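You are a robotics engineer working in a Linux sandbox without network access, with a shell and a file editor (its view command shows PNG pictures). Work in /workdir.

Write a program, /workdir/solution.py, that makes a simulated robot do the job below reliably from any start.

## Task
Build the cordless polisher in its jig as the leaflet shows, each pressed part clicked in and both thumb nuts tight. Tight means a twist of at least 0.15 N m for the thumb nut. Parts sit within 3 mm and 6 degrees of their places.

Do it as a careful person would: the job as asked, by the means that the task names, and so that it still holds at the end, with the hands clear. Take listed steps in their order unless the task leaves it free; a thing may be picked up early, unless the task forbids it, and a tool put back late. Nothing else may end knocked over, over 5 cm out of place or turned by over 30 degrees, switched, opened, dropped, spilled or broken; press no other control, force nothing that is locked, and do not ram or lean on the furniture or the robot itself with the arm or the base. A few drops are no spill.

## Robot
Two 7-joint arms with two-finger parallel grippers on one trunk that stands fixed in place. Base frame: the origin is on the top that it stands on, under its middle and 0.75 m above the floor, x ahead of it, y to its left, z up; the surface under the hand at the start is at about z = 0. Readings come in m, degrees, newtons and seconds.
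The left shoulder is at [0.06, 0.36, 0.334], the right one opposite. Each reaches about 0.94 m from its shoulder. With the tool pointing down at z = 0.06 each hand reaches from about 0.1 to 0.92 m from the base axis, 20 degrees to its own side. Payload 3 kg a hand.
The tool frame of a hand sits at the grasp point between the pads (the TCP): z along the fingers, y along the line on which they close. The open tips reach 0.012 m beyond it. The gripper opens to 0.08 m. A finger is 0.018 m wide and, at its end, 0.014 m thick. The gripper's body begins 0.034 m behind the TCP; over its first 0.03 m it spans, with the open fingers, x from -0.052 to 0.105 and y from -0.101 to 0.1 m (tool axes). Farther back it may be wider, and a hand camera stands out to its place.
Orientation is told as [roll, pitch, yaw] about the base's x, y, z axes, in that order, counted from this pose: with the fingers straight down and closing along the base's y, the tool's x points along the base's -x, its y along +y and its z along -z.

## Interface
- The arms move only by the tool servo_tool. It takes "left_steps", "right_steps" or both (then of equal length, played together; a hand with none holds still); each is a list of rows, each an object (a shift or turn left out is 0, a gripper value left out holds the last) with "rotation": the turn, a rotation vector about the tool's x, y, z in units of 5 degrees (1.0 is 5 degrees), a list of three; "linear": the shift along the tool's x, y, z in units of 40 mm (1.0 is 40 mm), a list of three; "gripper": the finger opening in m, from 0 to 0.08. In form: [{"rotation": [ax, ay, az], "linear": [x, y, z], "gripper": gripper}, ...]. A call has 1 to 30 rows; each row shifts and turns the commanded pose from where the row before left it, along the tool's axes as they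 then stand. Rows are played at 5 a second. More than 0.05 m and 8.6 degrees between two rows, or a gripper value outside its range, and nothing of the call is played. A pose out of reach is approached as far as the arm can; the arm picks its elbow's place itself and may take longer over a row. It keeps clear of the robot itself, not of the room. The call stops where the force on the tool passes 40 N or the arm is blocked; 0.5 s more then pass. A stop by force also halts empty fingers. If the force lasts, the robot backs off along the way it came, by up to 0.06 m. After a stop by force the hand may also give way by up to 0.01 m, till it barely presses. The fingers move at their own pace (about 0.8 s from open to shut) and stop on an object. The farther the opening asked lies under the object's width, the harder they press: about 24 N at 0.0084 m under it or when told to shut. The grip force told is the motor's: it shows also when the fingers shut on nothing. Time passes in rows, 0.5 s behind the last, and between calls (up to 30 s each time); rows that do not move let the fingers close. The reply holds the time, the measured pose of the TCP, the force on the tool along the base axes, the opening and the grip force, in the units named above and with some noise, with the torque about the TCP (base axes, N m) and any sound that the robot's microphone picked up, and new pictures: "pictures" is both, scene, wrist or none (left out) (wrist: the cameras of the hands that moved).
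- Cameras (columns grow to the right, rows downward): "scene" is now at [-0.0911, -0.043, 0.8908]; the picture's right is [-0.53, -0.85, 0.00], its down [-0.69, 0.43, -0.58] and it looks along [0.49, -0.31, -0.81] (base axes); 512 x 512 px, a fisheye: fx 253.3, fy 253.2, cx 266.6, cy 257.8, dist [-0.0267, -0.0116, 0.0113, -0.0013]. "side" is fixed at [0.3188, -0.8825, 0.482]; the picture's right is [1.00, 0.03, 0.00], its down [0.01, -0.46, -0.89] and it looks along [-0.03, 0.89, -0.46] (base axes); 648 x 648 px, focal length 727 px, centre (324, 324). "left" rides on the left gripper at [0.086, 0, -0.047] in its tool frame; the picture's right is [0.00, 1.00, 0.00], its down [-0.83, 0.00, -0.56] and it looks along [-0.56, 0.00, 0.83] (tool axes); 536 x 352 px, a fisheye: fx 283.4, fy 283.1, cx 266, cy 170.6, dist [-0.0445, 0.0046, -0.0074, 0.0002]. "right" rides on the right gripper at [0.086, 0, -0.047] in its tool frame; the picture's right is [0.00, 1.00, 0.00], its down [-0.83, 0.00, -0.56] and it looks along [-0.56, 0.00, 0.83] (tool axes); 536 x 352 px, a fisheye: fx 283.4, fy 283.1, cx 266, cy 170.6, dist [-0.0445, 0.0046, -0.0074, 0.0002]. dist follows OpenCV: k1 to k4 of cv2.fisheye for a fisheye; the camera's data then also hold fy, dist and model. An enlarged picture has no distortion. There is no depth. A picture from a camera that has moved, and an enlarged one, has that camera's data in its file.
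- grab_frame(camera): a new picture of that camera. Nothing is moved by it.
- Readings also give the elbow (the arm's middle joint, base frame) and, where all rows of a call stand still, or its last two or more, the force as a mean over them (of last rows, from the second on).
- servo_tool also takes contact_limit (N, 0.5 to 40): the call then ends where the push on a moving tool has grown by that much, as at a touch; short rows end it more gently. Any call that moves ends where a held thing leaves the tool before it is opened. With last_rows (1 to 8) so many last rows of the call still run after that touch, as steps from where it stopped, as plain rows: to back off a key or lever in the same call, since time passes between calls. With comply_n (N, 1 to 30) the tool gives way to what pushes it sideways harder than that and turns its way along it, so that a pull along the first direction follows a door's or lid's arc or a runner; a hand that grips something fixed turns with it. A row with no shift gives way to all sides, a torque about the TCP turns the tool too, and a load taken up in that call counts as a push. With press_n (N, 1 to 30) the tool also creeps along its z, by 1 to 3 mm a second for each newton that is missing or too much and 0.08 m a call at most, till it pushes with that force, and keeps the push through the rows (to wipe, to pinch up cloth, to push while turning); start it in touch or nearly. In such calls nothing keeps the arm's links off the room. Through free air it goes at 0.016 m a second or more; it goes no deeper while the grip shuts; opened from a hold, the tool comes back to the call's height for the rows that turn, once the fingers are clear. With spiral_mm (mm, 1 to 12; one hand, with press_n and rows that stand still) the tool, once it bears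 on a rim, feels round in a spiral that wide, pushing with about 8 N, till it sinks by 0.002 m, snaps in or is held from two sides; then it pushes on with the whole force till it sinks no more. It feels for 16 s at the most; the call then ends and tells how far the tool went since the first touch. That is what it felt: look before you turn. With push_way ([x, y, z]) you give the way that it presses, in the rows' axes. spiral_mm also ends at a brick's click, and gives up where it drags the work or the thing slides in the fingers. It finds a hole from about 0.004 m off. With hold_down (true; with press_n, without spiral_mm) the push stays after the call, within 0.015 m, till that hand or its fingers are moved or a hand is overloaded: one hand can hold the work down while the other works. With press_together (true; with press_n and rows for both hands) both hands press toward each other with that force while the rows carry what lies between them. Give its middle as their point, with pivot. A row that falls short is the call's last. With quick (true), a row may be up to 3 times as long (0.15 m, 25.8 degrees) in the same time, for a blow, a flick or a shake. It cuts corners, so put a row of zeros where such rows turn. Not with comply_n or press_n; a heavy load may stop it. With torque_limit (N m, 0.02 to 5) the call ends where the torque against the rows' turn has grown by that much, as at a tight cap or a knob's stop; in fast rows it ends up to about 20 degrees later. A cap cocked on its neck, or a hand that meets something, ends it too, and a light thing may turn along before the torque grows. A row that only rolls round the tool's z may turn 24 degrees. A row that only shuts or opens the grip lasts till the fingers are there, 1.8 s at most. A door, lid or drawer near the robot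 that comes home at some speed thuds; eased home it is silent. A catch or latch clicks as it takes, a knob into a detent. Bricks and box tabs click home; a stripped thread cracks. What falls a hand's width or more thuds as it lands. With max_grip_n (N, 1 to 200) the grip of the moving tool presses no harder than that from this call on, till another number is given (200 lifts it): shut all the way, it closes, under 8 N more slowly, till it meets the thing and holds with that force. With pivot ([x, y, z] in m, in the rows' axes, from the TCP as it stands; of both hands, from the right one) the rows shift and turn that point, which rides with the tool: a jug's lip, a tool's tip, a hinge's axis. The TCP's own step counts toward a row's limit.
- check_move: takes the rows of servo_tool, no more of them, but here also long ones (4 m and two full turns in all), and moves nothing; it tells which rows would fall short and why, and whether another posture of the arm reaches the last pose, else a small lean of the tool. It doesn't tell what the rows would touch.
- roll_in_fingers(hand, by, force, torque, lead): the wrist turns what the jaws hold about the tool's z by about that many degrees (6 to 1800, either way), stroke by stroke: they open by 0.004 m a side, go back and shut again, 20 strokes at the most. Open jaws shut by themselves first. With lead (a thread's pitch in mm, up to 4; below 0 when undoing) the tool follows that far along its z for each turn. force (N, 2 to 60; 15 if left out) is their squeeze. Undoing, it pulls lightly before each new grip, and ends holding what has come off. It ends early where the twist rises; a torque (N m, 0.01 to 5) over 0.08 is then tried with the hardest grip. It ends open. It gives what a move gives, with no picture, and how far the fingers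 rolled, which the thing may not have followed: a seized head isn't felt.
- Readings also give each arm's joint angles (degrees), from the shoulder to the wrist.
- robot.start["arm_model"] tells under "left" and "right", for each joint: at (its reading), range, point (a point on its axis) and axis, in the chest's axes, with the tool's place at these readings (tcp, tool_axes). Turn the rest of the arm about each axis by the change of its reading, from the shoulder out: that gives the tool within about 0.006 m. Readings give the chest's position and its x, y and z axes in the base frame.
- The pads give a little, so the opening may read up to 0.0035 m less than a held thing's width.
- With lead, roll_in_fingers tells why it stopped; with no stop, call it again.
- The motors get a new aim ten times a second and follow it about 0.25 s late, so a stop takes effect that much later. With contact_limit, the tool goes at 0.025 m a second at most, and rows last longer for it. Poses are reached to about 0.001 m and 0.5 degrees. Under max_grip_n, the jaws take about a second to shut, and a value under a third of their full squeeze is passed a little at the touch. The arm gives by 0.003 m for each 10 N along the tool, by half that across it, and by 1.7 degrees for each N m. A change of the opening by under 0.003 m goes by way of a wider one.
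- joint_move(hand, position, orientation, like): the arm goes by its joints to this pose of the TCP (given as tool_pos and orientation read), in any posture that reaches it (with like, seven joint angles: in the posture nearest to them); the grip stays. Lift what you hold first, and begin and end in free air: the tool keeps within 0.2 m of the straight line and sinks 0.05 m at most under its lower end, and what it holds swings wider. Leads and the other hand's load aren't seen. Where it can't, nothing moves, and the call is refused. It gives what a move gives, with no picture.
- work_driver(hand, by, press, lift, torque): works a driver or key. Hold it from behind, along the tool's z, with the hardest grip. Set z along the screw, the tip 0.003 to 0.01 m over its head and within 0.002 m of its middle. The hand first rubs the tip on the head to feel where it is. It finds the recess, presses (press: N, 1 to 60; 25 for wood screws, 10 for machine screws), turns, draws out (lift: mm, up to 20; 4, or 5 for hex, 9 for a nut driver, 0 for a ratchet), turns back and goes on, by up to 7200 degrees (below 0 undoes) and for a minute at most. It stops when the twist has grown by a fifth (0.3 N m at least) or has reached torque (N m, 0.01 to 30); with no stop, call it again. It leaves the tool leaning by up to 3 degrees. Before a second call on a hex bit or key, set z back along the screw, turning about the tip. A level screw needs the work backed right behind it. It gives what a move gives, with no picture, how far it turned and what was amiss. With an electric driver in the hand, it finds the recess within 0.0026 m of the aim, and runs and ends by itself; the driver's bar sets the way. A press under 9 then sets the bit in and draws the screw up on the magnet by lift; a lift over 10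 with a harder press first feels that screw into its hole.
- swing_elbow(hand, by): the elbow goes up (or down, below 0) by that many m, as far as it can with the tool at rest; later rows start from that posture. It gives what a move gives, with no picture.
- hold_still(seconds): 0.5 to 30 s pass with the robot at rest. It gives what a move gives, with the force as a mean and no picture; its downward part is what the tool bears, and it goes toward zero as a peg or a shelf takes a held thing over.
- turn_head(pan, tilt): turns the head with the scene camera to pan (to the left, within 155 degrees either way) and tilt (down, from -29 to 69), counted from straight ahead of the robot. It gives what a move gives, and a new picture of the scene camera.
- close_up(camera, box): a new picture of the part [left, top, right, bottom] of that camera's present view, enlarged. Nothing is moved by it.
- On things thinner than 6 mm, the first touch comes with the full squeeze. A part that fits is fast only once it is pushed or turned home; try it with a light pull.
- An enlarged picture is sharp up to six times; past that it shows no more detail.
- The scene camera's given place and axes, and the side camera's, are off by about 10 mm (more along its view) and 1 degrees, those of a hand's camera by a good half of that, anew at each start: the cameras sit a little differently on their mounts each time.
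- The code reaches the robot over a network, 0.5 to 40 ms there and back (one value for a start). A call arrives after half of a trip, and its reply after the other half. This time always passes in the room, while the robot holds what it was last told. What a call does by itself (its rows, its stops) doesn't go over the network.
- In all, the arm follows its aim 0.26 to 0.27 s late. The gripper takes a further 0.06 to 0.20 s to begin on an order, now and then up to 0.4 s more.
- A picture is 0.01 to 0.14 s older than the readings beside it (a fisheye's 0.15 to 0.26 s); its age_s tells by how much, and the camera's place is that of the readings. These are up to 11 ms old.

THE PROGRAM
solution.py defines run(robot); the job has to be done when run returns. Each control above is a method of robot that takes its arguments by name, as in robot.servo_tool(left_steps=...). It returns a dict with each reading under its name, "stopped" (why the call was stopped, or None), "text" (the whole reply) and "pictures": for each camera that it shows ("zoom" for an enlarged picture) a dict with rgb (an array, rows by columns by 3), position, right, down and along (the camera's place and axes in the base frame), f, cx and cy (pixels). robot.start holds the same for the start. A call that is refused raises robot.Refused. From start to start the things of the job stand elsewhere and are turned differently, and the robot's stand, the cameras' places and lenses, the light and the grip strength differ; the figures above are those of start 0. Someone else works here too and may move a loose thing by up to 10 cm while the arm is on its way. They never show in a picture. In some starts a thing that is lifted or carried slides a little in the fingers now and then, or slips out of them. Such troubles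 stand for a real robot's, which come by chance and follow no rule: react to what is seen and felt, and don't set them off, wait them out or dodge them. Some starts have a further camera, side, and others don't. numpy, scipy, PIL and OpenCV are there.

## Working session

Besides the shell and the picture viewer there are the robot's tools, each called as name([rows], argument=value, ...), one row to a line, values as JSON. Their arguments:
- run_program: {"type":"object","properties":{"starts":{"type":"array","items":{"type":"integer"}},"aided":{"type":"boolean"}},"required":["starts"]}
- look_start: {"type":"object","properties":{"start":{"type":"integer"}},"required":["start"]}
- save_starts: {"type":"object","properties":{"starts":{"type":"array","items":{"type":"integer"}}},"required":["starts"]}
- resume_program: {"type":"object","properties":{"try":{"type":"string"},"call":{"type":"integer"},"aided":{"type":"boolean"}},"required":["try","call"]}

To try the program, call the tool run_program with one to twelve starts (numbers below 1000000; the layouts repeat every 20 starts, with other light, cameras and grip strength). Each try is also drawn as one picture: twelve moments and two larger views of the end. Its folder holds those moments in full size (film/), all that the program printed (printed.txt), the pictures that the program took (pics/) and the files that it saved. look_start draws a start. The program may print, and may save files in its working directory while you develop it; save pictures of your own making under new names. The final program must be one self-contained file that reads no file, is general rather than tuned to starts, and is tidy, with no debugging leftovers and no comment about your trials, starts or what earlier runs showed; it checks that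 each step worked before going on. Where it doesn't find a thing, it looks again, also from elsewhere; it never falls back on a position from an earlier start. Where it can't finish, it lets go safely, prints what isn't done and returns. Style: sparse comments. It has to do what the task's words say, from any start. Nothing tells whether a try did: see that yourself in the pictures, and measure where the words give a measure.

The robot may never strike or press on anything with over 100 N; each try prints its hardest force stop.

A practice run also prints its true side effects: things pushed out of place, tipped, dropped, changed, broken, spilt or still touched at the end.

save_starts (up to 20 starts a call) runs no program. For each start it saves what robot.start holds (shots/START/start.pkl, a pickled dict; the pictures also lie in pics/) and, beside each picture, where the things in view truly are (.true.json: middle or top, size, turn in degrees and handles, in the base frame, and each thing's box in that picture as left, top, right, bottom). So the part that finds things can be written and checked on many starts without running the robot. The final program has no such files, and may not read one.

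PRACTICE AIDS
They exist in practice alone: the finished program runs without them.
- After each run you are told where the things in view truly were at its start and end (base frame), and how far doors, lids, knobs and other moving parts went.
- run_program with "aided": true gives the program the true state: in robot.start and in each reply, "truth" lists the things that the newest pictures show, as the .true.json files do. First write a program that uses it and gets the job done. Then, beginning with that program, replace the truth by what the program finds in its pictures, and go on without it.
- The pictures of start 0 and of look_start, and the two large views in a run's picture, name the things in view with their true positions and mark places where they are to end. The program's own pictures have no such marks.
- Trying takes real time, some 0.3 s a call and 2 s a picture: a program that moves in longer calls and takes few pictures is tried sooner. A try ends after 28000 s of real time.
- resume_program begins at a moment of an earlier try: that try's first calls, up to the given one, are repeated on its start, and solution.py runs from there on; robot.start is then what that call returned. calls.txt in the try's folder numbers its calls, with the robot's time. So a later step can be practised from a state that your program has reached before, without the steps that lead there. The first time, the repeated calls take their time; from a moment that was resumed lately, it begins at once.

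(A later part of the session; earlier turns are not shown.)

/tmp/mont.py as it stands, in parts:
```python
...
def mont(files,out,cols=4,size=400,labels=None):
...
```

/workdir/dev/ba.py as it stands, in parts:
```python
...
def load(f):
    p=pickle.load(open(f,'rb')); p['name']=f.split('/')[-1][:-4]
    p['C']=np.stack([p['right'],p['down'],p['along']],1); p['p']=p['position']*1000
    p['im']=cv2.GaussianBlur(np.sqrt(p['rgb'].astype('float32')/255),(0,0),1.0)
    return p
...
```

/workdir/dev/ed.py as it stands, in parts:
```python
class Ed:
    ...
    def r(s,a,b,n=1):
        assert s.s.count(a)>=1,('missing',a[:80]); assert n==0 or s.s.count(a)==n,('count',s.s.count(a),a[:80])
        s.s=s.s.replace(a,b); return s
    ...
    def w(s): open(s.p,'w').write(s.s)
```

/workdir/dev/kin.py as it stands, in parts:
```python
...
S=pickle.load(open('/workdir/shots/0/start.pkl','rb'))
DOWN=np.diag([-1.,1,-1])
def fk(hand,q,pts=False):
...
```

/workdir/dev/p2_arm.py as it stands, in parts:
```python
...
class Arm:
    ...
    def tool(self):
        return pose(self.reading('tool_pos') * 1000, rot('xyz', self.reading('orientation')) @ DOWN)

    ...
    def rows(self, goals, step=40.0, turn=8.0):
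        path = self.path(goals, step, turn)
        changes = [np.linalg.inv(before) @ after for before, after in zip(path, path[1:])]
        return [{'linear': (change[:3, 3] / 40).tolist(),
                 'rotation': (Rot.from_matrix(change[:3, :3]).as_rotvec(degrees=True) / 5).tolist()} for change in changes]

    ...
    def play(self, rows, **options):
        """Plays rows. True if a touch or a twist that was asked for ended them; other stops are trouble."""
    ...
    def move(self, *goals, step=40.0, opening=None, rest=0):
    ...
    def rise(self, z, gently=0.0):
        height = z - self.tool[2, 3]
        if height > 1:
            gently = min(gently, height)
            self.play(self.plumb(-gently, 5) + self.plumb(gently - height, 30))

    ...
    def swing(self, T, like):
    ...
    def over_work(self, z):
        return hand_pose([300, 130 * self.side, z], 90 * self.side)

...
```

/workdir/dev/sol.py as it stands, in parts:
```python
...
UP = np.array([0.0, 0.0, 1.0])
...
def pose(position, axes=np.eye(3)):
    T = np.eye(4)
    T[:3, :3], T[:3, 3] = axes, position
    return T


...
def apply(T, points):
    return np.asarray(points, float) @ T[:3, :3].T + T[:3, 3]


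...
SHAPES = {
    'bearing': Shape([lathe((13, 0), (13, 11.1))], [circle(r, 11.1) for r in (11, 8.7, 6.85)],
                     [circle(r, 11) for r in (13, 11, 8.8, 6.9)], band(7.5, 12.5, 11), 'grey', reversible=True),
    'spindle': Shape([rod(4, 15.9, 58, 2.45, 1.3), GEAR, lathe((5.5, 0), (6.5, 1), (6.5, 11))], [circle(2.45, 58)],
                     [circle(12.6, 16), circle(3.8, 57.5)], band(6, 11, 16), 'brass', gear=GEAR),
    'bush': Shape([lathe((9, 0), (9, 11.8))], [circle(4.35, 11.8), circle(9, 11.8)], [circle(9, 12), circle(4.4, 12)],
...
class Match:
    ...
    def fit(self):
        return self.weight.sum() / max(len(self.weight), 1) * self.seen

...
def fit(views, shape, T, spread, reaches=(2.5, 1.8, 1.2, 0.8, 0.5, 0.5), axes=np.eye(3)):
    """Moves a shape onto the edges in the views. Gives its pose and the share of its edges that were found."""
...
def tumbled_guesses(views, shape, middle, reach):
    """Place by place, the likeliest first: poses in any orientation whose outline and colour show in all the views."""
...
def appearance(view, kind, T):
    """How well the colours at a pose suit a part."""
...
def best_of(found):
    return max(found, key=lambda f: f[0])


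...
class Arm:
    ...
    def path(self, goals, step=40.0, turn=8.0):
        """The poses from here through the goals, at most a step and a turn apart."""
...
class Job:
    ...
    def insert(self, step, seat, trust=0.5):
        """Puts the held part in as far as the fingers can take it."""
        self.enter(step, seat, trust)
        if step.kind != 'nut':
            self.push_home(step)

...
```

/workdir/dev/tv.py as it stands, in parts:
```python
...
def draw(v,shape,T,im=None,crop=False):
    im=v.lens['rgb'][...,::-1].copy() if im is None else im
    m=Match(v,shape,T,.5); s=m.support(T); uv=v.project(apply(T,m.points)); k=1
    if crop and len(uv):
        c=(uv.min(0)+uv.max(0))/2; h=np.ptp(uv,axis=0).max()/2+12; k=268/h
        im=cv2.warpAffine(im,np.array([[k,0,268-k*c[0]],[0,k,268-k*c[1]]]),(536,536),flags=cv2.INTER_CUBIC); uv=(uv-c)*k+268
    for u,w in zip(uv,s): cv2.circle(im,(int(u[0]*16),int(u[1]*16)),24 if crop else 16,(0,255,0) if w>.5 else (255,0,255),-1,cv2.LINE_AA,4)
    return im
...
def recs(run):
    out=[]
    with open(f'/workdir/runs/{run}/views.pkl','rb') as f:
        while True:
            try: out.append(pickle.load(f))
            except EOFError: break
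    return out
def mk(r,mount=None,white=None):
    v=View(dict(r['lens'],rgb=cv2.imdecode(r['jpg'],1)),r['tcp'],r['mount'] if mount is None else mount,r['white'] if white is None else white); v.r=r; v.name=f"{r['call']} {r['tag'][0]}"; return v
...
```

```bash
cd /workdir; cat > /tmp/jm.py <<'E'
import sys; sys.path.insert(0,'/workdir/dev')
from kin import *
np.set_printoptions(suppress=True,precision=0,linewidth=200)
def near_ik(hand,p,rpy,like):
    m=S['arm_model'][hand];rg=np.array(m['range'])
    T=Rot.from_euler('xyz',rpy,degrees=True).as_matrix()@DOWN
    def f(q):
        pos,A=fk(hand,q)
        return np.r_[(pos-p)*1000,Rot.from_matrix(A@T.T).as_rotvec()*300,(q-like)*0.02]
    return least_squares(f,np.clip(like,rg[:,0]+1,rg[:,1]-1),bounds=(rg[:,0],rg[:,1])).x
print(S['arm_model']['left']['range'])
park=near_ik('left',np.array([.2,.8,.5]),[0,0,0],np.array([0,-36,-53,111,-28,92,-48.]))
print(park)
def show(a,b):
    for s in np.linspace(0,1,11):
        pos,A,P=fk('left',a+s*(b-a),True); print('  ',pos*1000,A[:,2].round(2)*100,'elbow',P[3]*1000,'wrist',P[5]*1000)
odd=np.array([-10.7,77.8,84.1,121.3,-82.5,78.8,19.1])
show(odd,park)
t=np.degrees(np.arctan2(490,240)); print(t)
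come=near_ik('left',np.array([.3,-.13,.33]),[0,0,-90],np.array([t,5,0,122,0,53,t-90]))
print(come); show(come,park); print(); show(odd,come)
E
python /tmp/jm.py; grep -h SHORT runs/03[0-4]_*/log.txt | cut -c1-150 | head -40
```

```text
[[-164.0, 164.0], [-99.0, 99.0], [-164.0, 164.0], [6.0, 174.0], [-164.0, 164.0], [-33.0, 179.0], [-209.0, 119.0]]
[  0. -36. -53. 111. -28.  92. -48.]
   [ 304. -130.  121.] [   0.    0. -100.] elbow [381. 337. 393.] wrist [333. -47. 328.]
   [361. -42.  47.] [  6.  30. -95.] elbow [370. 334. 435.] wrist [367. -23. 271.]
   [435.  69.  22.] [  8.  55. -83.] elbow [352. 334. 478.] wrist [422.  27. 243.]
   [508. 190.  47.] [  3.  73. -69.] elbow [327. 338. 521.] wrist [484.  99. 252.]
   [560. 313. 116.] [ -9.  82. -57.] elbow [293. 345. 563.] wrist [537. 186. 300.]
   [578. 430. 212.] [-23.  82. -53.] elbow [248. 355. 601.] wrist [565. 282. 381.]
   [557. 534. 316.] [-35.  75. -57.] elbow [194. 367. 632.] wrist [556. 381. 481.]
   [497. 624. 410.] [-41.  61. -68.] elbow [130. 381. 653.] wrist [503. 480. 582.]
   [409. 699. 478.] [-38.  42. -82.] elbow [ 59. 395. 659.] wrist [409. 574. 665.]
   [305. 757. 509.] [-23.  21. -95.] elbow [-14. 411. 648.] wrist [283. 660. 711.]
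   [200. 800. 500.] [   0.   -0. -100.] elbow [-85. 426. 619.] wrist [141. 735. 707.]
63.90457584261166
[ 64.  -0.   0. 119.   0.  61. -26.]
   [ 300. -130.  330.] [   0.   -0. -100.] elbow [ 96. 287. 650.] wrist [261. -51. 537.]
   [395. -61. 365.] [   4.    1. -100.] elbow [ 99. 312. 655.] wrist [334.   9. 570.]
   [471.  29. 399.] [   8.    2. -100.] elbow [ 97. 338. 658.] wrist [391.  84. 602.]
   [525. 134. 431.] [ 10.   5. -99.] elbow [ 89. 363. 659.] wrist [430. 171. 632.]
   [552. 249. 459.] [ 10.   7. -99.] elbow [ 75. 386. 659.] wrist [449. 266. 658.]
   [552. 367. 482.] [  9.   9. -99.] elbow [ 56. 406. 657.] wrist [446. 363. 680.]
   [524. 483. 499.] [  8.  10. -99.] elbow [ 32. 421. 654.] wrist [421. 459. 697.]
   [472. 589. 510.] [  5.  10. -99.] elbow [  5. 432. 648.] wrist [376. 548. 709.]
   [397. 680. 514.] [   3.    8. -100.] elbow [-24. 436. 640.] wrist [312. 626. 715.]
   [305. 751. 511.] [   1.    5. -100.] elbow [-55. 434. 631.] wrist [232. 689. 714.]
   [200. 800. 500.] [   0.   -0. -100.] elbow [-85. 426. 619.] wrist [141. 735. 707.]

   [ 304. -130.  121.] [   0.    0. -100.] elbow [381. 337. 393.] wrist [333. -47. 328.]
   [ 264. -111.   75.] [ -2.  18. -98.] elbow [368. 297. 423.] wrist [300. -67. 293.]
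   [245. -86.  45.] [ -1.  33. -94.] elbow [348. 262. 453.] wrist [278. -76. 267.]
   [242. -64.  31.] [  1.  44. -90.] elbow [322. 234. 483.] wrist [268. -81. 254.]
   [252. -51.  34.] [  3.  51. -86.] elbow [290. 213. 513.] wrist [265. -83. 256.]
   [267. -48.  51.] [  4.  54. -84.] elbow [255. 200. 542.] wrist [268. -86. 273.]
   [283. -56.  84.] [  5.  52. -85.] elbow [218. 198. 570.] wrist [272. -88. 306.]
   [296. -72. 129.] [  5.  46. -89.] elbow [181. 206. 595.] wrist [273. -89. 352.]
   [303. -93. 187.] [  4.  35. -94.] elbow [147. 223. 618.] wrist [272. -85. 409.]
   [ 304. -114.  254.] [  3.  19. -98.] elbow [118. 251. 636.] wrist [267. -73. 472.]
   [ 300. -130.  330.] [   0.   -0. -100.] elbow [ 96. 287. 650.] wrist [261. -51. 537.]
  56    SHORT [-2.75  4.33 -1.4 ] [ 37.1  25.   35.2 112.1 -19.2  48.6  -7.1] ['t: 56.3']
  68    SHORT [ 2.44 -3.27 -0.1 ] [ 50.   44.3  31.1  80.1 -24.1  62.3  -5.2] ['t: 68.2']
 138    SHORT [ 2.45  3.38 -1.7 ] [ 46.2  33.1  29.2  98.  -19.2  54.   -7.4] ['t: 138.2']
 330    SHORT [-5.05 -2.95 -3.2 ] [ 67.1  29.8  -0.2 111.4   0.2  38.7 -23.7] ['t: 330.3']
 402    SHORT [ 2.85 -0.02 -3.6 ] [ 64.3  19.1   3.  125.8  -1.6  35.3 -21.4] ['t: 401.6']
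 836    SHORT [ 2.02  3.28 -2.2 ] [ 37.2  73.1  65.6  73.7 -66.1  72.7 -46.2] ['t: 835.8']
 877    SHORT [ 2.17 10.15 -0.3 ] [  40.3   58.5   49.4   82.4  -47.5   61.5 -108. ] ['t: 876.6']
  83    SHORT [ 0.4  4.5 -1.4] [ 22.7   1.3  41.1 122.5  -0.7  56.5 -25.5] ['t: 82.7']
 299    SHORT [-9.75  4.89  4.95] [ 52.5  45.4   5.8  82.1  -6.8  50.8 -96.4] ['t: 298.6', 'stops so far: 1, the hardest at 40 N']
 305    SHORT [-5.28  5.23  9.95] [ 57.6  41.8  -0.4  88.1  -3.3  46.2 -53.3] ['t: 305.3', 'stops so far: 2, the hardest at 51 N']
 606    SHORT [-4.38 -1.08 -2.2 ] [ 60.3 -17.2  -5.4 161.7  -2.5  35.3 -33.1] ['t: 605.9', 'stops so far: 3, the hardest at 51 N']
 941    SHORT [-3.77  1.21 -0.91] [ 49.7  12.4  16.2 136.1  -6.4  32.1  -5.4] ['t: 941.3', 'stops so far: 3, the hardest at 51 N']
1183    SHORT [3.3  1.31 4.16] [ 59.2  27.6  25.5 124.9   9.2  17.  -56.1] ['t: 1182.6', 'stops so far: 3, the hardest at 51 N']
1291    SHORT [-2.48 -3.09  1.15] [ 44.8  24.4   2.4 118.8  -2.   36.7  -9. ] ['t: 1290.7', 'stops so far: 3, the hardest at 51 N']
1314    SHORT [-4.25  1.49 -1.01] [ 65.   10.4   2.2 138.4  -0.8  31.2  -9.4] ['t: 1313.9', 'stops so far: 3, the hardest at 51 N']
1585    SHORT [ 3.18  1.97 -2.2 ] [ 63.4 -13.9   5.7 158.3   2.3  35.3 -23.4] ['t: 1585.1', 'stops so far: 4, the hardest at 51 N']
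1791    SHORT [ 0.16 -2.03  3.7 ] [ 58.6  -8.4  12.9 151.1   3.1  37.1 -21.1] ['t: 1791.3', 'stops so far: 4, the hardest at 51 N']
  90    SHORT [-2.4 -3.   2. ] [ 25.5   1.8  38.9 121.2  -1.   57.2 -25. ] ['t: 89.5']
 267    SHORT [-1.93  0.21  7.97] [ 70.1  39.    5.  109.2  -2.1  24.1 -14.2] ['t: 267.3']
 407    SHORT [-5.43  2.01 -0.3 ] [ 66.9  47.1   3.9  80.6  -3.6  52.4 -18. ] ['t: 407.0']
 440    SHORT [ 2.37 -3.72 -0.1 ] [ 56.8  -0.1   2.7 152.4  -0.3  27.6 100. ] ['t: 440.2']
 885    SHORT [ 1.73  3.07 -3.8 ] [ 40.   61.3  51.9  80.1 -50.8  63.4 -79.6] ['t: 885.4']
 946    SHORT [-3.75  2.14 -0.91] [ 63.3  65.5  22.6  52.8  -5.4  60.  -75. ] ['t: 945.8']
 986    SHORT [ 1.77 -3.92 -2.  ] [-58.3 -29.3 127.4 138.8  47.8  31.8 -60.1] ['t: 985.6']
  44    SHORT [ 3.44 -1.81 -1.2 ] [ 27.6   7.2  37.2 134.6  -6.9  39.9 -20.2] ['t: 43.7']
 223    SHORT [ 2.68  1.11 -3.3 ] [ 62.9  26.3   7.7 127.7  -8.1  26.3 -43.1] ['t: 222.6']
 446    SHORT [3.21 2.73 0.5 ] [ 55.8  13.6   4.6 147.8  -3.1  18.5 -26.8] ['t: 445.5']
 582    SHORT [0.28 1.44 3.9 ] [ 63.6  42.6  11.7 103.5 -13.3  35.  -36.7] ['t: 582.4']
 739    SHORT [-1.16  3.76  1.  ] [  65.6   -5.7   -2.4  168.6   -1.6   16.9 -130.1] ['t: 739.1']
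 782    SHORT [ 1.71 -5.98  2.  ] [ 37.3  68.3  61.   76.9 -60.6  69.5 -59.6] ['t: 781.8']
 844    SHORT [ 4.   -0.95  0.67] [ 51.1  57.1  30.1  83.6 -26.6  42.7 -47.4] ['t: 843.8']
 869    SHORT [ 1.66 -5.77  1.8 ] [  5.2 -25.6  55.5 164.1  49.3  33.9 -73.2] ['t: 869.1']
 871    SHORT [-3.29  3.43 -1.5 ] [-61.9 -22.3 130.6 145.6  41.7  25.6 -58. ] ['t: 871.4']
 930    SHORT [-0.39 -4.17  2.  ] [  8.   21.5  47.6 144.9 -39.4  25.1  -0.2] ['t: 929.6']
 910    SHORT [ 1.93 10.3  -0.2 ] [  41.    57.8   48.2   82.4  -46.2   61.1 -109. ] ['t: 910.5']
  58    SHORT [ 3.32  0.62 -2.7 ] [ 35.8  26.5  36.4 110.8 -20.4  49.2  -7.1] ['t: 58.5']
 361    SHORT [-0.37  1.03 -4.6 ] [ 61.5  53.8  14.6  70.4 -14.   57.3 -11.1] ['t: 360.8']
 377    SHORT [-3.13 -0.61 -2.5 ] [ 35.2   8.7  10.2 166.9 -17.6   4.5 -27.1] ['t: 377.4']
 745    SHORT [-0.05 -9.72  1.9 ] [ 37.2  66.5  59.4  78.7 -58.8  67.7 -59.5] ['t: 744.8']
 807    SHORT [ 1.44 10.29  2.6 ] [  40.1   57.8   49.4   83.1  -47.2   60.9 -108. ] ['t: 806.6']
```

```bash
cd /workdir; cp -r dev dev_bak6; cat dev/ed.py dev/tv.py dev/lg.sh; cd dev; python - <<'E'
from ed import Ed
Ed('p2_arm.py').r('''    def park(self):
        if self.side * self.tool[1, 3] > 150:
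            self.move(self.over_work(self.tool[2, 3]))
        self.swing(''','''    def withdraw(self, z):
        """A swing by the joints dips, so the hand first goes well up; a stretched arm has to draw in for that."""
        self.rise(z)
        if self.side * self.tool[1, 3] > 150 or self.tool[2, 3] < z - 10:
            self.play(self.rows([self.over_work(z)]))
        self.come(z)

    def park(self):
        self.swing(''').w()
Ed('p3_job.py').r('''                self.arm.rise(300)
                self.arm.park()''','''                self.arm.withdraw(320)
                self.arm.park()''').r('''            arm.rise(160)
            arm.come(200)''','''            arm.withdraw(200)''').r('''            self.arm.rise(200)
            self.arm.come(200)''','''            self.arm.withdraw(200)''').w()
E
grep -n "withdraw" p*.py
```

```text
class Ed:
    def __init__(s,f): s.p='/workdir/dev/'+f; s.s=open(s.p).read()
    def r(s,a,b,n=1):
        assert s.s.count(a)>=1,('missing',a[:80]); assert n==0 or s.s.count(a)==n,('count',s.s.count(a),a[:80])
        s.s=s.s.replace(a,b); return s
    def between(s,a,b,new):
        i=s.s.index(a); j=s.s.index(b,i+1); s.s=s.s[:i]+new+s.s[j:]; return s
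    def w(s): open(s.p,'w').write(s.s)
import sys,glob,pickle,time; sys.path.insert(0,'/workdir/dev')
from p1_vision import *
from mont import mont
np.set_printoptions(suppress=True,precision=2,linewidth=200)
def ld(f,mount=np.zeros(6),white=None):
    p=pickle.load(open(f,'rb')); t=p.get('tcp'); 
    if t is not None and abs(t).max()<5: t=t*1000
    v=View(p,t,mount,white); v.name=f.split('/')[-1][:-4]; return v
def desc(T): return f"{T[:3,3]} {heading(T):.2f}"
def draw(v,shape,T,im=None,crop=False):
    im=v.lens['rgb'][...,::-1].copy() if im is None else im
    m=Match(v,shape,T,.5); s=m.support(T); uv=v.project(apply(T,m.points)); k=1
    if crop and len(uv):
        c=(uv.min(0)+uv.max(0))/2; h=np.ptp(uv,axis=0).max()/2+12; k=268/h
        im=cv2.warpAffine(im,np.array([[k,0,268-k*c[0]],[0,k,268-k*c[1]]]),(536,536),flags=cv2.INTER_CUBIC); uv=(uv-c)*k+268
    for u,w in zip(uv,s): cv2.circle(im,(int(u[0]*16),int(u[1]*16)),24 if crop else 16,(0,255,0) if w>.5 else (255,0,255),-1,cv2.LINE_AA,4)
    return im
TRUE=dict(bearing=(307,155),spindle=(232,155),bush=(227,215),motor=(227,280),ring=(227,355),speed=(307,215),switch=(307,270),battery=(302,355),wheel=(209,60),button=(209,-120),nut=(227,-210),nut2=(227,-265),plate=(230,-345),pad=(230,-430),lid=(316,-327))
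def recs(run):
    out=[]
    with open(f'/workdir/runs/{run}/views.pkl','rb') as f:
        while True:
            try: out.append(pickle.load(f))
            except EOFError: break
    return out
def mk(r,mount=None,white=None):
    v=View(dict(r['lens'],rgb=cv2.imdecode(r['jpg'],1)),r['tcp'],r['mount'] if mount is None else mount,r['white'] if white is None else white); v.r=r; v.name=f"{r['call']} {r['tag'][0]}"; return v
def bgr(v): return v.lens['rgb'][...,::-1].copy()
def dataset(kinds=None):
    """kind -> [(view, true pose)] of loose parts"""
    C=pickle.load(open('/workdir/dev/cal3.pkl','rb')); C4=pickle.load(open('/workdir/dev/cal4.pkl','rb')); D={k:[] for k in SHAPES}
    for f in sorted(glob.glob('/workdir/runs/006_start0/[RL]_*_[ab].pkl')):
        h,n,ab=f.split('/')[-1][:-4].split('_'); k='lid' if n[:3]=='top' else n
        D[k].append((ld(f,C[h][0],C[h][2]),flat(np.r_[TRUE[k],6],90)))
    for s in (1,2,3,4):
        nuts=0
        for r in recs(f'021_start{s}'):
            if r['tag'][0]=='inspect' and (s,r['hand'])!=(4,'right'):
                k=r['tag'][1]; key=k
                if k=='nut': key='nut2' if nuts else 'nut'; nuts+=1
                D[k].append((mk(r,C4[s,r['hand']][0]),flat(np.r_[TRUE[key],6],90)))
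    return D
#!/bin/bash
# lg.sh RUN starts... : condensed log
r=$1; shift
for s in "$@"; do echo "#### $s"; sed -n '/==/,$p' /workdir/runs/${r}_start$s/log.txt | grep -v "settle\|cand\|carry\|SHORT\|inspect\|tumbled search\| pin \|housing 0" | sed 's/  */ /g; s/TRUE-off/T-off/; s/TROUBLE/!!/' | cut -c1-${W:-130}; done
p2_arm.py:224:    def withdraw(self, z):
p3_job.py:120:                self.arm.withdraw(320)
p3_job.py:125:            arm.withdraw(200)
p3_job.py:218:            self.arm.withdraw(200)
```

```bash
cd /workdir; grep -h "hunt \[" runs/034_start*/log.txt | grep -v "tilt 0$" | cut -c1-170 | head -70
```

```text
 111    hunt [293. 196.] 55 0.87 [287.96 167.86   5.97] 0.00 tilt 0.0 TRUE-off [0.04 0.14 0.13] yaw -13.0 tilt 180
 140    hunt [228. 215.] 55 0.93 [227.61 214.26   5.84] 0.00 tilt 0.0 TRUE-off [ 0.39 -0.26  0.26] yaw -15.0 tilt 180
 182    hunt [260. 211.] 55 0.55 [325.07 184.48   8.1 ] 0.71 tilt 20.6 TRUE-off [-0.56  0.09  0.37] yaw -18.0 tilt 90
 216    hunt [324. 186.] 20 0.59 [321.21 180.48  14.59] -14.42 tilt 90.0 TRUE-off [-0.05 -0.08 -0.59] yaw -18.0 tilt 90
 247    hunt [324. 186.] 20 0.77 [324.98 191.66  14.73] 161.95 tilt 89.9 TRUE-off [-0.13 -0.06 -0.74] yaw -18.0 tilt 90
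 292    hunt [209. 106.] 55 0.94 [209.25 102.5    5.34] 0.00 tilt 0.0 TRUE-off [-0.25  0.5   0.76] yaw -153.0 tilt 180
 322    hunt [228. 215.] 55 0.91 [228.11 214.69   5.8 ] 0.00 tilt 0.0 TRUE-off [-0.11  0.31  0.3 ] yaw 132.0 tilt 180
 414    hunt [272. 198.] 55 0.84 [262.96 180.62  14.02] -3.54 tilt 90.7 TRUE-off [ 0.51 -0.31  0.25] yaw -117.0 tilt 90
 496    hunt [211. 108.] 55 0.89 [207.78 109.69  13.2 ] 63.83 tilt 69.7 TRUE-off [0.6  0.08 0.33] yaw -115.0 tilt 70
 566    hunt [207. 109.] 55 0.96 [210.77 113.36  14.31] -90.04 tilt 90.4 TRUE-off [ 0.37  0.13 -0.15] yaw 45.0 tilt 90
 637    hunt [207. 110.] 55 0.94 [210.28 112.03  14.18] -72.20 tilt 90.3 TRUE-off [ 0.54 -0.18 -0.07] yaw 42.0 tilt 90
 700    hunt [207. 106.] 55 0.95 [208.62 111.89  14.4 ] -90.36 tilt 90.5 TRUE-off [ 0.81  0.29 -0.2 ] yaw 44.0 tilt 90
 765    hunt [205. 109.] 55 0.96 [209.01 111.85  14.29] -77.38 tilt 90.5 TRUE-off [ 0.33  0.42 -0.11] yaw 44.0 tilt 90
 414    hunt [256. 213.] 55 0.64 [267.45 206.63  20.21] 15.41 tilt 98.9 TRUE-off [-1.59 -1.32 -1.89] yaw -54.0 tilt 90
 461    hunt [259. 187.] 20 0.98 [264.97 205.76  14.82] -27.03 tilt 90.0 TRUE-off [-0.06  0.24  0.16] yaw -54.0 tilt 90
 523    hunt [290. 210.] 55 0.6 [291.66 209.36  16.74] 95.81 tilt 93.2 TRUE-off [ 2.82 -2.53 -0.55] yaw -43.0 tilt 90
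 571    hunt [307. 195.] 20 0.55 [309.46 195.25  36.23] -41.72 tilt 146.0 TRUE-off [10.98 -9.2  -3.4 ] yaw -43.0 tilt 90
 620    hunt [300. 197.] 20 0.47 [300.18 200.51   1.56] 137.85 tilt 0.0 TRUE-off [ 9.82 -8.51 -8.06] yaw -43.0 tilt 90
 205    hunt [294. 193.] 55 0.95 [296.71 202.65  13.08] -105.50 tilt 32.4 TRUE-off [-0.2   0.27  0.23] yaw 178.0 tilt 32
 114    hunt [283. 196.] 55 0.88 [272.26 176.15  14.25] -152.18 tilt 89.3 TRUE-off [ 0.13  0.19 -0.52] yaw -121.0 tilt 90
 121    hunt [267. 257.] 55 0.72 [258.8  239.72  15.66] -49.32 tilt 86.0 TRUE-off [-0.43  0.04 -2.15] yaw 68.0 tilt 90
 183    hunt [259. 240.] 55 0.61 [258.27 240.03  18.12] -66.74 tilt 96.4 TRUE-off [ 0.25 -0.03 -0.72] yaw -113.0 tilt 90
 232    hunt [251. 220.] 20 0.65 [257.35 239.68  13.37] -112.91 tilt 78.3 TRUE-off [ 0.18  0.34 -2.72] yaw -113.0 tilt 90
 280    hunt [255. 227.] 20 0.5 [257.01 233.28   7.24] 70.59 tilt 19.3 TRUE-off [ -3.26  -6.73 -12.54] yaw -113.0 tilt 90
 339    hunt [257. 240.] 55 0.49 [253.77 228.47   6.68] 76.01 tilt 0.0 TRUE-off [ -1.77  -9.47 -13.18] yaw -107.0 tilt 90
 388    hunt [254. 229.] 20 0.95 [256.8  240.16  14.84] 17.00 tilt 90.5 TRUE-off [ 0.32 -0.28  0.36] yaw -107.0 tilt 90
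 449    hunt [257. 240.] 55 0.51 [258.83 235.95   8.94] -103.64 tilt 28.8 TRUE-off [ -4.04  -6.31 -12.78] yaw -108.0 tilt 90
 498    hunt [255. 226.] 20 0.77 [256.24 240.29  15.23] -176.89 tilt 90.4 TRUE-off [ 0.11  0.53 -0.07] yaw -108.0 tilt 90
 557    hunt [256. 240.] 55 0.6 [256.35 240.49  17.41] -31.18 tilt 94.5 TRUE-off [-0.84 -0.07 -0.7 ] yaw -108.0 tilt 90
 604    hunt [250. 220.] 20 0.71 [255.75 241.16  17.23] 33.99 tilt 94.9 TRUE-off [-0.49 -0.67 -0.4 ] yaw -108.0 tilt 90
 655    hunt [253. 228.] 20 0.95 [254.66 240.48  15.32] 10.30 tilt 90.4 TRUE-off [-0.18  0.31 -0.17] yaw -108.0 tilt 90
 704    hunt [255. 240.] 55 0.59 [257.73 241.36  19.5 ] -47.84 tilt 99.4 TRUE-off [-0.55 -1.4  -1.  ] yaw -108.0 tilt 90
 752    hunt [251. 221.] 20 0.46 [252.27 231.01   2.55] 75.94 tilt 2.7 TRUE-off [ -2.63 -11.94  -9.03] yaw -108.0 tilt 90
 802    hunt [253. 228.] 20 0.6 [256.03 241.18  17.07] 40.42 tilt 95.4 TRUE-off [ 0.36 -0.75 -0.04] yaw -108.0 tilt 90
 155    hunt [272. 200.] 55 0.83 [273.43 218.14  20.91] -98.69 tilt 89.9 TRUE-off [ 0.51 -0.02  0.09] yaw -99.0 tilt 90
 207    hunt [220. 106.] 55 0.88 [209.36 103.75   5.9 ] 0.00 tilt 0.0 TRUE-off [-0.36  0.25  0.1 ] yaw -137.0 tilt 180
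 248    hunt [227. 355.] 55 0.9 [225.97 355.43   5.9 ] 0.00 tilt 0.0 TRUE-off [0.03 0.57 0.1 ] yaw 173.0 tilt 180
```

```bash
cd /workdir; cat > /tmp/mkh.py <<'E'
import sys; sys.path.insert(0,'/workdir/dev')
from tv import *
import glob
NAME=dict(bearing='ball bearing',bush='spindle bush',motor='motor',switch='switch',speed='speed control',battery='battery',ring='ring',nut='nut',button='button',wheel='wheel',plate='plate',pad='pad',spindle='geared',lid='top shell')
H=[]
for run in sys.argv[2:]:
  for d in sorted(glob.glob(f'/workdir/runs/{run}_start*')):
    last=None; g=None
    for r in recs(d.split('/')[-1]):
        if r['tag'][0]!='hunt': last=None; continue
        key=(r['tag'][1],tuple(r['tag'][2].round(2)))
        if key!=last or len(g['recs'])>=3: g=dict(run=d.split('/')[-1],kind=r['tag'][1],target=r['tag'][2],recs=[]); H.append(g)
        last=key; g['recs'].append(r)
out=[]
for g in H:
    th=g['recs'][-1]['truth']
    while isinstance(th,dict): th=th.get('things') or next(iter(th.values()),None)
    th=[t for t in th or [] if NAME[g['kind']] in t['name']]
    if not th or len(g['recs'])<2: continue
    t=min(th,key=lambda t:np.linalg.norm(np.array(t['centre'])*1000-g['target']))
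    g['centre']=np.array(t['centre'])*1000; g['tilt']=t['tilt']
    for r in g['recs']: r['truth']=None
    if 20<g['tilt']<160 or g['tilt']>160 and not SHAPES[g['kind']].reversible: out.append(g); print(len(out)-1,g['run'],g['kind'],len(g['recs']),g['centre'],g['tilt'],g['target'])
pickle.dump(out,open(sys.argv[1],'wb'))
E
python /tmp/mkh.py /workdir/dev/hunts.pkl 034; python - <<'E'
import pickle
G=pickle.load(open('/workdir/dev/drops.pkl','rb')); print(len(G), G[0].keys()); 
print([(i,g['kind'],g.get('tilt')) for i,g in enumerate(G)])
E
```

```text
0 034_start1 bush 3 [323. 186.  14.] 90 [259.6  210.99  16.  ]
1 034_start1 bush 3 [323. 186.  14.] 90 [323.56 185.91  16.  ]
2 034_start1 bush 3 [323. 186.  14.] 90 [323.64 186.4   16.  ]
3 034_start10 switch 3 [254. 161.  14.] 90 [271.72 197.67  16.  ]
4 034_start10 switch 3 [217. 128.  21.] 70 [210.63 108.05  22.5 ]
5 034_start10 switch 3 [227. 128.  14.] 90 [207.16 109.1   22.5 ]
6 034_start10 switch 3 [227. 126.  14.] 90 [206.67 110.18  22.5 ]
7 034_start10 switch 3 [225. 127.  14.] 90 [207.41 106.05  22.5 ]
8 034_start10 switch 3 [225. 127.  14.] 90 [205.4  108.87  22.5 ]
9 034_start11 speed 3 [257. 186.  15.] 90 [256.27 213.41  15.8 ]
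10 034_start11 speed 3 [257. 186.  15.] 90 [258.59 187.32  15.8 ]
11 034_start11 speed 3 [310. 192.  15.] 90 [289.93 209.65  15.8 ]
12 034_start11 speed 3 [310. 192.  15.] 90 [307.18 194.53  15.8 ]
13 034_start11 speed 3 [310. 192.  15.] 90 [299.99 197.13  15.8 ]
14 034_start12 bearing 3 [296. 200.  18.] 32 [294.03 192.62  15.9 ]
15 034_start3 switch 3 [263. 157.  14.] 90 [283.02 196.39  16.1 ]
16 034_start4 speed 3 [250. 220.  15.] 90 [266.84 257.39  16.1 ]
17 034_start4 speed 3 [251. 220.  15.] 90 [258.8  239.72  16.1 ]
18 034_start4 speed 3 [251. 220.  15.] 90 [250.75 220.03  16.1 ]
19 034_start4 speed 3 [251. 220.  15.] 90 [255.31 226.83  16.1 ]
20 034_start4 speed 3 [252. 219.  15.] 90 [257.35 239.68  16.1 ]
21 034_start4 speed 3 [252. 219.  15.] 90 [253.57 228.54  16.1 ]
22 034_start4 speed 3 [251. 220.  15.] 90 [256.8  240.16  16.1 ]
23 034_start4 speed 3 [251. 220.  15.] 90 [255.04 226.31  16.1 ]
24 034_start4 speed 3 [249. 220.  15.] 90 [256.24 240.29  16.1 ]
25 034_start4 speed 3 [249. 220.  15.] 90 [249.84 220.07  16.1 ]
26 034_start4 speed 3 [249. 220.  15.] 90 [252.76 227.59  16.1 ]
27 034_start4 speed 3 [250. 220.  15.] 90 [254.66 240.48  16.1 ]
28 034_start4 speed 3 [250. 220.  15.] 90 [250.55 221.4   16.1 ]
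29 034_start4 speed 3 [250. 220.  15.] 90 [252.81 227.65  16.1 ]
30 034_start6 ring 3 [268. 219.  21.] 90 [272.35 199.7   15.9 ]
67 dict_keys(['run', 'kind', 'c', 't', 'recs'])
[(0, 'battery', None), (1, 'battery', None), (2, 'battery', None), (3, 'bush', None), (4, 'bush', None), (5, 'bush', None), (6, 'bush', None), (7, 'button', None), (8, 'button', None), (9, 'button', None), (10, 'button', None), (11, 'lid', None), (12, 'lid', None), (13, 'lid', None), (14, 'lid', None), (15, 'lid', None), (16, 'motor', None), (17, 'motor', None), (18, 'motor', None), (19, 'motor', None), (20, 'motor', None), (21, 'nut', None), (22, 'nut', None), (23, 'nut', None), (24, 'nut', None), (25, 'nut', None), (26, 'nut', None), (27, 'nut', None), (28, 'nut', None), (29, 'nut', None), (30, 'pad', None), (31, 'pad', None), (32, 'pad', None), (33, 'pad', None), (34, 'pad', None), (35, 'pad', None), (36, 'pad', None), (37, 'pad', None), (38, 'pad', None), (39, 'plate', None), (40, 'plate', None), (41, 'plate', None), (42, 'plate', None), (43, 'plate', None), (44, 'plate', None), (45, 'plate', None), (46, 'plate', None), (47, 'ring', None), (48, 'ring', None), (49, 'ring', None), (50, 'ring', None), (51, 'ring', None), (52, 'ring', None), (53, 'ring', None), (54, 'ring', None), (55, 'speed', None), (56, 'speed', None), (57, 'speed', None), (58, 'spindle', None), (59, 'switch', None), (60, 'switch', None), (61, 'switch', None), (62, 'switch', None), (63, 'switch', None), (64, 'wheel', None), (65, 'wheel', None), (66, 'wheel', None)]
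```

```bash
cd /workdir; W=170 dev/lg.sh 034 4 | sed -n 1,60p; W=170 dev/lg.sh 034 10 | sed -n 20,70p
```

```text
#### 4
 71 == speed control call 36
 79 plan [90. 0.] [307. 215. 30.3] False 50.0 tried 0 room 12.0
 89 grip [1.01 0.64 1.6 ] gap 35.0 28.3
 96 TOSS [258.82 238.21 85. ] [246.61 56.75 -0. ]
 96 !! tossed
 99 TRUE [250. 220. 15.] yaw 68.0 tilt 90
 121 hunt [267. 257.] 55 0.72 [258.8 239.72 15.66] -49.32 tilt 86.0 T-off [-0.43 0.04 -2.15] yaw 68.0 tilt 90
 121 plan [70. 0.] [254.52 229.61 31.43] True 52.6 tried 0 room 1.3
 159 grip [-0.52 -0.41 0.97] gap 35.2 27.9
 159 !! the speed control has to be turned up
 166 TRUE [251. 220. 15.] yaw -113.0 tilt 90
 183 hunt [259. 240.] 55 0.61 [258.27 240.03 18.12] -66.74 tilt 96.4 T-off [ 0.25 -0.03 -0.72] yaw -113.0 tilt 90
 232 hunt [251. 220.] 20 0.65 [257.35 239.68 13.37] -112.91 tilt 78.3 T-off [ 0.18 0.34 -2.72] yaw -113.0 tilt 90
 280 hunt [255. 227.] 20 0.5 [257.01 233.28 7.24] 70.59 tilt 19.3 T-off [ -3.26 -6.73 -12.54] yaw -113.0 tilt 90
 280 plan [75. 15.] [254.01 229.44 20.14] True 51.2 tried 0 room 2.4
 317 grip [ 0.59 -0.24 1.96] gap 35.4 27.8
 317 !! the speed control has to be turned up
 324 TRUE [252. 219. 15.] yaw -107.0 tilt 90
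 339 hunt [257. 240.] 55 0.49 [253.77 228.47 6.68] 76.01 tilt 0.0 T-off [ -1.77 -9.47 -13.18] yaw -107.0 tilt 90
 388 hunt [254. 229.] 20 0.95 [256.8 240.16 14.84] 17.00 tilt 90.5 T-off [ 0.32 -0.28 0.36] yaw -107.0 tilt 90
 388 plan [75. 15.] [254.18 229.48 21.04] True 50.5 tried 0 room 2.1
 427 grip [-0.58 -0.28 0.06] gap 35.4 27.9
 427 !! the speed control has to be turned up
 434 TRUE [251. 220. 15.] yaw -108.0 tilt 90
 449 hunt [257. 240.] 55 0.51 [258.83 235.95 8.94] -103.64 tilt 28.8 T-off [ -4.04 -6.31 -12.78] yaw -108.0 tilt 90
 498 hunt [255. 226.] 20 0.77 [256.24 240.29 15.23] -176.89 tilt 90.4 T-off [ 0.11 0.53 -0.07] yaw -108.0 tilt 90
 498 plan [75. 15.] [253.51 229.64 21.33] True 50.4 tried 0 room 2.3
 536 grip [-0.71 0.86 -1.03] gap 35.5 27.9
 536 !! the speed control has to be turned up
 541 TRUE [249. 220. 15.] yaw -108.0 tilt 90
 557 hunt [256. 240.] 55 0.6 [256.35 240.49 17.41] -31.18 tilt 94.5 T-off [-0.84 -0.07 -0.7 ] yaw -108.0 tilt 90
 604 hunt [250. 220.] 20 0.71 [255.75 241.16 17.23] 33.99 tilt 94.9 T-off [-0.49 -0.67 -0.4 ] yaw -108.0 tilt 90
 655 hunt [253. 228.] 20 0.95 [254.66 240.48 15.32] 10.30 tilt 90.4 T-off [-0.18 0.31 -0.17] yaw -108.0 tilt 90
 655 plan [75. 15.] [251.85 229.84 21.59] True 50.1 tried 0 room 2.5
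 684 grip [0.35 0.26 1.11] gap 35.6 27.8
 684 !! the speed control has to be turned up
 689 TRUE [250. 220. 15.] yaw -108.0 tilt 90
 704 hunt [255. 240.] 55 0.59 [257.73 241.36 19.5 ] -47.84 tilt 99.4 T-off [-0.55 -1.4 -1. ] yaw -108.0 tilt 90
 752 hunt [251. 221.] 20 0.46 [252.27 231.01 2.55] 75.94 tilt 2.7 T-off [ -2.63 -11.94 -9.03] yaw -108.0 tilt 90
 802 hunt [253. 228.] 20 0.6 [256.03 241.18 17.07] 40.42 tilt 95.4 T-off [ 0.36 -0.75 -0.04] yaw -108.0 tilt 90
 802 plan [75. 15.] [252.76 230.72 20.82] True 51.5 tried 0 room 3.6
 840 grip [ 0.24 1.18 -0.02] gap 35.5 28.5
 840 !! the speed control has to be turned up
 846 TRUE [250. 220. 15.] yaw -108.0 tilt 90
 846 RESULT speed False setbacks 7 tumbled 6
 195 hunt [ 229. -345.] 55 0.87 [ 248.11 -368.71 6.23] 0.00 tilt 0.0 T-off [-0.11 0.71 0.27] yaw -43.0 tilt 0
 202 plan [-150. 0.] [ 248.11 -368.66 26.2 ] False 64.0 tried 0 room 5.3
 213 grip [-0.59 -0.68 0.9 ] gap 48.1 34.1
 216 !! the arm fell short
 216 plan [-150. 0.] [ 247.89 -368.42 26.2 ] False 64.0 tried 0 room 5.5
 224 set down [-0.12 -0.23 0.2 ] [-0.8 0.2 0.3]
 226 TRUE [ 245. -364. 20.] yaw -45.0 tilt 0
 238 hunt [ 248. -369.] 55 0.86 [ 245.01 -364.78 6.16] 0.00 tilt 0.0 T-off [-0.01 0.78 0.34] yaw -45.0 tilt 0
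 245 plan [-150. 0.] [ 244.97 -364.79 26.2 ] False 64.0 tried 0 room 8.4
 257 grip [ 0.28 0.42 -0.3 ] gap 48.3 34.8
 257 !! fine
 257 plan [-150. 0.] [ 247.89 -368.42 26.2 ] False 64.0 tried 0 room 5.5
 264 set down [-0.39 -0. 0.1 ] [-0.1 -0.1 1.2]
 266 TRUE [ 248. -369. 20.] yaw -45.0 tilt 0
 266 RESULT plate True setbacks 2 tumbled 0
 278 hunt [ 247. -369.] 55 0.86 [ 247.75 -368.9 6.2 ] 0.00 tilt 0.0 T-off [ 0.25 -0.1 0.3 ] yaw -45.0 tilt 0
 278 == backing plate call 193
 285 plan [-150. 0.] [ 247.69 -369.01 26.2 ] False 64.0 tried 0 room 5.7
 296 grip [-0.12 -0.68 0.1 ] gap 48.5 34.0
 299 !! the arm fell short
 299 plan [-150. 0.] [ 247.62 -369.12 26.2 ] False 64.0 tried 0 room 5.7
 307 set down [ 0.4 0.11 -0.3 ] [-0.3 0. -0.3]
 310 TRUE [ 249. -369. 20.] yaw -45.0 tilt 0
 321 hunt [ 248. -369.] 55 0.88 [ 248.53 -368.98 6.11] 0.00 tilt 0.0 T-off [ 0.47 -0.02 0.39] yaw -45.0 tilt 0
 329 plan [-150. 0.] [ 248.48 -369.03 26.2 ] False 64.0 tried 0 room 4.9
 339 grip [-0.24 0.71 0.8 ] gap 48.0 34.2
 339 !! fine
 339 plan [-150. 0.] [ 247.62 -369.12 26.2 ] False 64.0 tried 0 room 5.7
 346 set down [-0.58 -0.37 0.3 ] [0.4 0.3 0.9]
 349 TRUE [ 250. -373. 20.] yaw -46.0 tilt 0
 349 RESULT plate True setbacks 2 tumbled 0
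 360 hunt [ 247. -369.] 55 0.87 [ 250.19 -373.6 6.36] 0.00 tilt 0.0 T-off [-0.19 0.6 0.14] yaw -46.0 tilt 0
 360 == switch call 257
 375 plan [90. 0.] [307. 270. 29.2] False 38.0 tried 0 room 12.0
 383 grip [ 0.46 0.24 -0.1 ] gap 23.0 33.7
 390 TOSS [263.69 179.98 80. ] [244.33 55.15 0. ]
 391 !! tossed
 393 TRUE [254. 161. 14.] yaw -117.0 tilt 90
 414 hunt [272. 198.] 55 0.84 [262.96 180.62 14.02] -3.54 tilt 90.7 T-off [ 0.51 -0.31 0.25] yaw -117.0 tilt 90
 414 plan [55. 15.] [258.58 171.68 27.12] True 40.7 tried 0 room 0.9
 450 grip [1.82 0.22 0.98] gap 23.1 34.0
 450 !! the switch has to be turned up
 450 righting [209. 110.88 29.74] [242.44 40. ] left 66 refused 8
 471 set down [-0.1 0.12 -0.24] [ 0.1 -0.9 1.3]
 473 TRUE [217. 128. 21.] yaw -115.0 tilt 70
 496 hunt [211. 108.] 55 0.89 [207.78 109.69 13.2 ] 63.83 tilt 69.7 T-off [0.6 0.08 0.33] yaw -115.0 tilt 70
 496 plan [245. 15.] [211.77 118.13 21.6 ] True 38.0 tried 0 room 3.3
 535 grip [0.13 0.17 0.5 ] gap 23.5 33.3
 535 !! the switch has to be turned up
 535 righting [209. 110.88 25.48] [222.44 50. ] left 35 refused 0
 542 set down [ 0.1 -0.08 -0.88] [-0.4 0.6 -0.8]
```

```bash
cd /workdir; cat > /tmp/t_rest.py <<'E'
import sys; sys.path.insert(0,'/workdir/dev')
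from tv import *
import os
H=pickle.load(open('/workdir/dev/hunts.pkl','rb'))
if not os.path.exists('/tmp/guesses.pkl'):
    GG={}
    for i,g in enumerate(H):
        if i in (6,7,8,21,23,24,26,27): continue
        views=[mk(r) for r in g['recs']]; t=time.time()
        GG[i]=list(islice(tumbled_guesses(views,SHAPES[g['kind']],g['target']+15*UP,30 if np.linalg.norm((g['target']-g['centre'])[:2])<28 else 66),3))
        print(i,time.time()-t,flush=True)
    pickle.dump(GG,open('/tmp/guesses.pkl','wb'))
E
time python /tmp/t_rest.py
```

```text
0 4.799038410186768
1 2.3228752613067627
2 2.2618296146392822
3 33.172362327575684
4 26.97418999671936
5 26.78671169281006
9 26.90126943588257
10 26.086387395858765
11 25.82733464241028
12 25.9190616607666
13 25.963761568069458
14 2.1181349754333496
15 31.830370903015137
16 33.14154028892517
17 25.218477964401245
18 26.282334566116333
19 27.67499828338623
20 26.477229833602905
22 26.71433925628662
25 25.91878890991211
28 25.3522891998291
29 25.542088508605957
30 1.736274003982544
real	8m28.221s
user	8m29.044s
sys	0m0.468s
```

```bash
cd /workdir; cat > /tmp/t_rest2.py <<'E'
import sys; sys.path.insert(0,'/workdir/dev')
from tv import *
H=pickle.load(open('/workdir/dev/hunts.pkl','rb')); GG=pickle.load(open('/tmp/guesses.pkl','rb'))
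def at_rest(shape, T, floor):
    down = T[2, :3]
    if shape.period or abs(down[2]) > 0.7:
        side = np.sign(down) * (abs(down) == abs(down).max())
    else:
        side = down * [1, 1, 0] / np.hypot(*down[:2])
    axes = T[:3, :3] @ Rot.align_vectors([down], [side])[0].as_matrix()
    core = shape.solids[0]
    middle = apply(T, core.mean(0)) - axes @ core.mean(0)
    return pose(np.r_[middle[:2], floor - (core @ axes[2]).min()], axes)
ims=[]
for i,gs in GG.items():
    g=H[i]; kind=g['kind']; shape=SHAPES[kind]; views=[mk(r) for r in g['recs']]; line=f'{i} {kind}'
    def judged(T,spread=[5,5,5,15,15,15],reaches=(3, 2.2, 1.6, 1.2, 0.8, 0.5, 0.5)):
        T,s=fit(views,shape,T,spread,reaches); return s*min(appearance(v,kind,T) for v in views),T
    def err(T): return np.linalg.norm(apply(T,shape.height/2*UP)-g['centre'])
    best=(0,None)
    for guesses in gs:
        t=time.time(); a=best_of([judged(T) for T in guesses]); t1=time.time()
        b=best_of([judged(at_rest(shape,T,6),[5,5,0,0,0,15]) for T in guesses+[a[1]]])
        c=judged(b[1],reaches=(1.2,.8,.5,.5))
        line+=' | %.2f(%.0f) %.2f(%.0f) %.2f(%.0f)'%(a[0],err(a[1]),b[0],err(b[1]),c[0],err(c[1]))
        best=best_of([best,a,b,c])
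    print(line,'%.1fs'%(t1-t),flush=True)
    if best[0]<.8: ims+=[draw(v,shape,best[1],crop=True) for v in views]
pickle.dump(ims,open('/tmp/ims.pkl','wb'))
E
time python /tmp/t_rest2.py; cat dev/mont.py
```

```text
0 bush | 0.50(2) 0.41(2) 0.43(2) | 0.43(124) 0.36(128) 0.38(128) | 0.49(132) 0.22(133) 0.26(133) 1.2s
1 bush | 0.59(1) 0.88(1) 0.55(1) | 0.42(28) 0.19(25) 0.15(26) | 0.33(28) 0.22(26) 0.25(27) 1.3s
2 bush | 0.77(1) 0.90(1) 0.78(1) | 0.38(28) 0.22(26) 0.26(27) | 0.37(28) 0.20(26) 0.25(27) 1.3s
3 switch | 0.82(0) 0.81(1) 0.83(1) | 0.60(18) 0.50(15) 0.56(15) | 0.82(1) 0.81(1) 0.82(1) 1.3s
4 switch | 0.89(1) 0.48(20) 0.53(20) | 0.38(16) 0.36(13) 0.40(14) | 0.53(18) 0.48(20) 0.53(19) 1.3s
5 switch | 0.96(0) 0.96(0) 0.96(0) | 0.96(0) 0.96(0) 0.95(0) | 0.96(0) 0.96(0) 0.95(0) 1.3s
9 speed | 0.63(1) 0.66(1) 0.64(1) | 0.42(17) 0.42(3) 0.44(3) | 0.62(18) 0.55(13) 0.56(13) 1.3s
10 speed | 0.98(0) 0.99(0) 0.98(0) | 0.50(15) 0.45(13) 0.48(14) | 0.36(12) 0.44(7) 0.42(8) 1.7s
11 speed | 0.67(18) 0.52(13) 0.59(13) | 0.66(18) 0.48(13) 0.54(14) | 0.53(15) 0.33(11) 0.39(10) 1.0s
12 speed | 0.51(18) 0.40(11) 0.40(11) | 0.62(20) 0.66(21) 0.70(21) | 0.68(14) 0.56(12) 0.67(12) 1.2s
13 speed | 0.62(19) 0.49(15) 0.60(16) | 0.54(16) 0.49(13) 0.61(12) | 0.62(20) 0.72(21) 0.72(21) 1.2s
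14 bearing | 0.95(0) 0.45(7) 0.45(6) | 0.95(0) 0.45(7) 0.44(6) | 0.95(0) 0.45(7) 0.45(6) 1.2s
15 switch | 0.44(16) 0.43(3) 0.43(3) | 0.88(1) 0.85(0) 0.88(1) | 0.56(17) 0.51(17) 0.50(16) 1.0s
16 speed | 0.59(16) 0.48(13) 0.50(13) | 0.55(14) 0.49(14) 0.52(13) | 0.43(17) 0.41(4) 0.42(4) 1.1s
17 speed | 0.50(6) 0.63(1) 0.62(1) | 0.61(18) 0.63(3) 0.65(3) | 0.62(18) 0.49(15) 0.53(14) 0.9s
18 speed | 0.57(13) 0.82(1) 0.87(1) | 0.40(15) 0.48(12) 0.53(11) | 0.57(15) 0.48(12) 0.48(13) 1.0s
19 speed | 0.48(17) 0.80(0) 0.80(1) | 0.46(12) 0.53(12) 0.54(12) | 0.39(9) 0.77(1) 0.74(1) 1.2s
20 speed | 0.72(1) 0.76(0) 0.76(1) | 0.60(3) 0.78(1) 0.76(1) | 0.66(19) 0.50(13) 0.60(13) 1.0s
22 speed | 0.55(1) 0.65(1) 0.65(1) | 0.56(3) 0.61(1) 0.65(1) | 0.51(15) 0.46(2) 0.49(2) 1.0s
25 speed | 0.71(1) 0.84(0) 0.90(0) | 0.43(14) 0.83(0) 0.90(0) | 0.43(19) 0.49(12) 0.57(12) 1.0s
28 speed | 0.54(15) 0.51(12) 0.53(12) | 0.42(13) 0.50(12) 0.53(11) | 0.57(17) 0.50(12) 0.54(12) 1.1s
29 speed | 0.51(17) 0.55(12) 0.55(12) | 0.60(1) 0.87(1) 0.89(1) | 0.42(17) 0.55(12) 0.55(12) 1.2s
30 ring | 0.84(1) 0.65(1) 0.84(1) | 0.33(52) 0.17(28) 0.18(28) | 0.27(47) 0.27(41) 0.32(41) 0.9s
import sys,cv2,numpy as np
def mont(files,out,cols=4,size=400,labels=None):
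    ims=[]
    for i,f in enumerate(files):
        im=cv2.imread(f) if isinstance(f,str) else f
        s=size/max(im.shape[:2]); im=cv2.resize(im,None,fx=s,fy=s,interpolation=cv2.INTER_AREA)
        c=np.zeros((size,size,3),'uint8'); c[:im.shape[0],:im.shape[1]]=im[:size,:size]
        t=labels[i] if labels else (f.split('/')[-1][:-4] if isinstance(f,str) else '')
        cv2.putText(c,t,(4,14),0,.45,(0,255,255),1,cv2.LINE_AA); ims.append(c)
    while len(ims)%cols: ims.append(np.zeros_like(ims[0]))
    cv2.imwrite(out,np.vstack([np.hstack(ims[i:i+cols]) for i in range(0,len(ims),cols)]))
if __name__=='__main__':
    mont(sys.argv[4:],sys.argv[1],int(sys.argv[2]),int(sys.argv[3]))
real	2m37.418s
user	2m37.290s
sys	0m0.393s
```

```bash
cd /workdir; python - <<'E'
import sys,pickle; sys.path.insert(0,'dev')
from mont import mont
ims=pickle.load(open('/tmp/ims.pkl','rb')); print(len(ims))
mont(ims[:30],'/tmp/m.png',6,300)
E
```

```text
30
```

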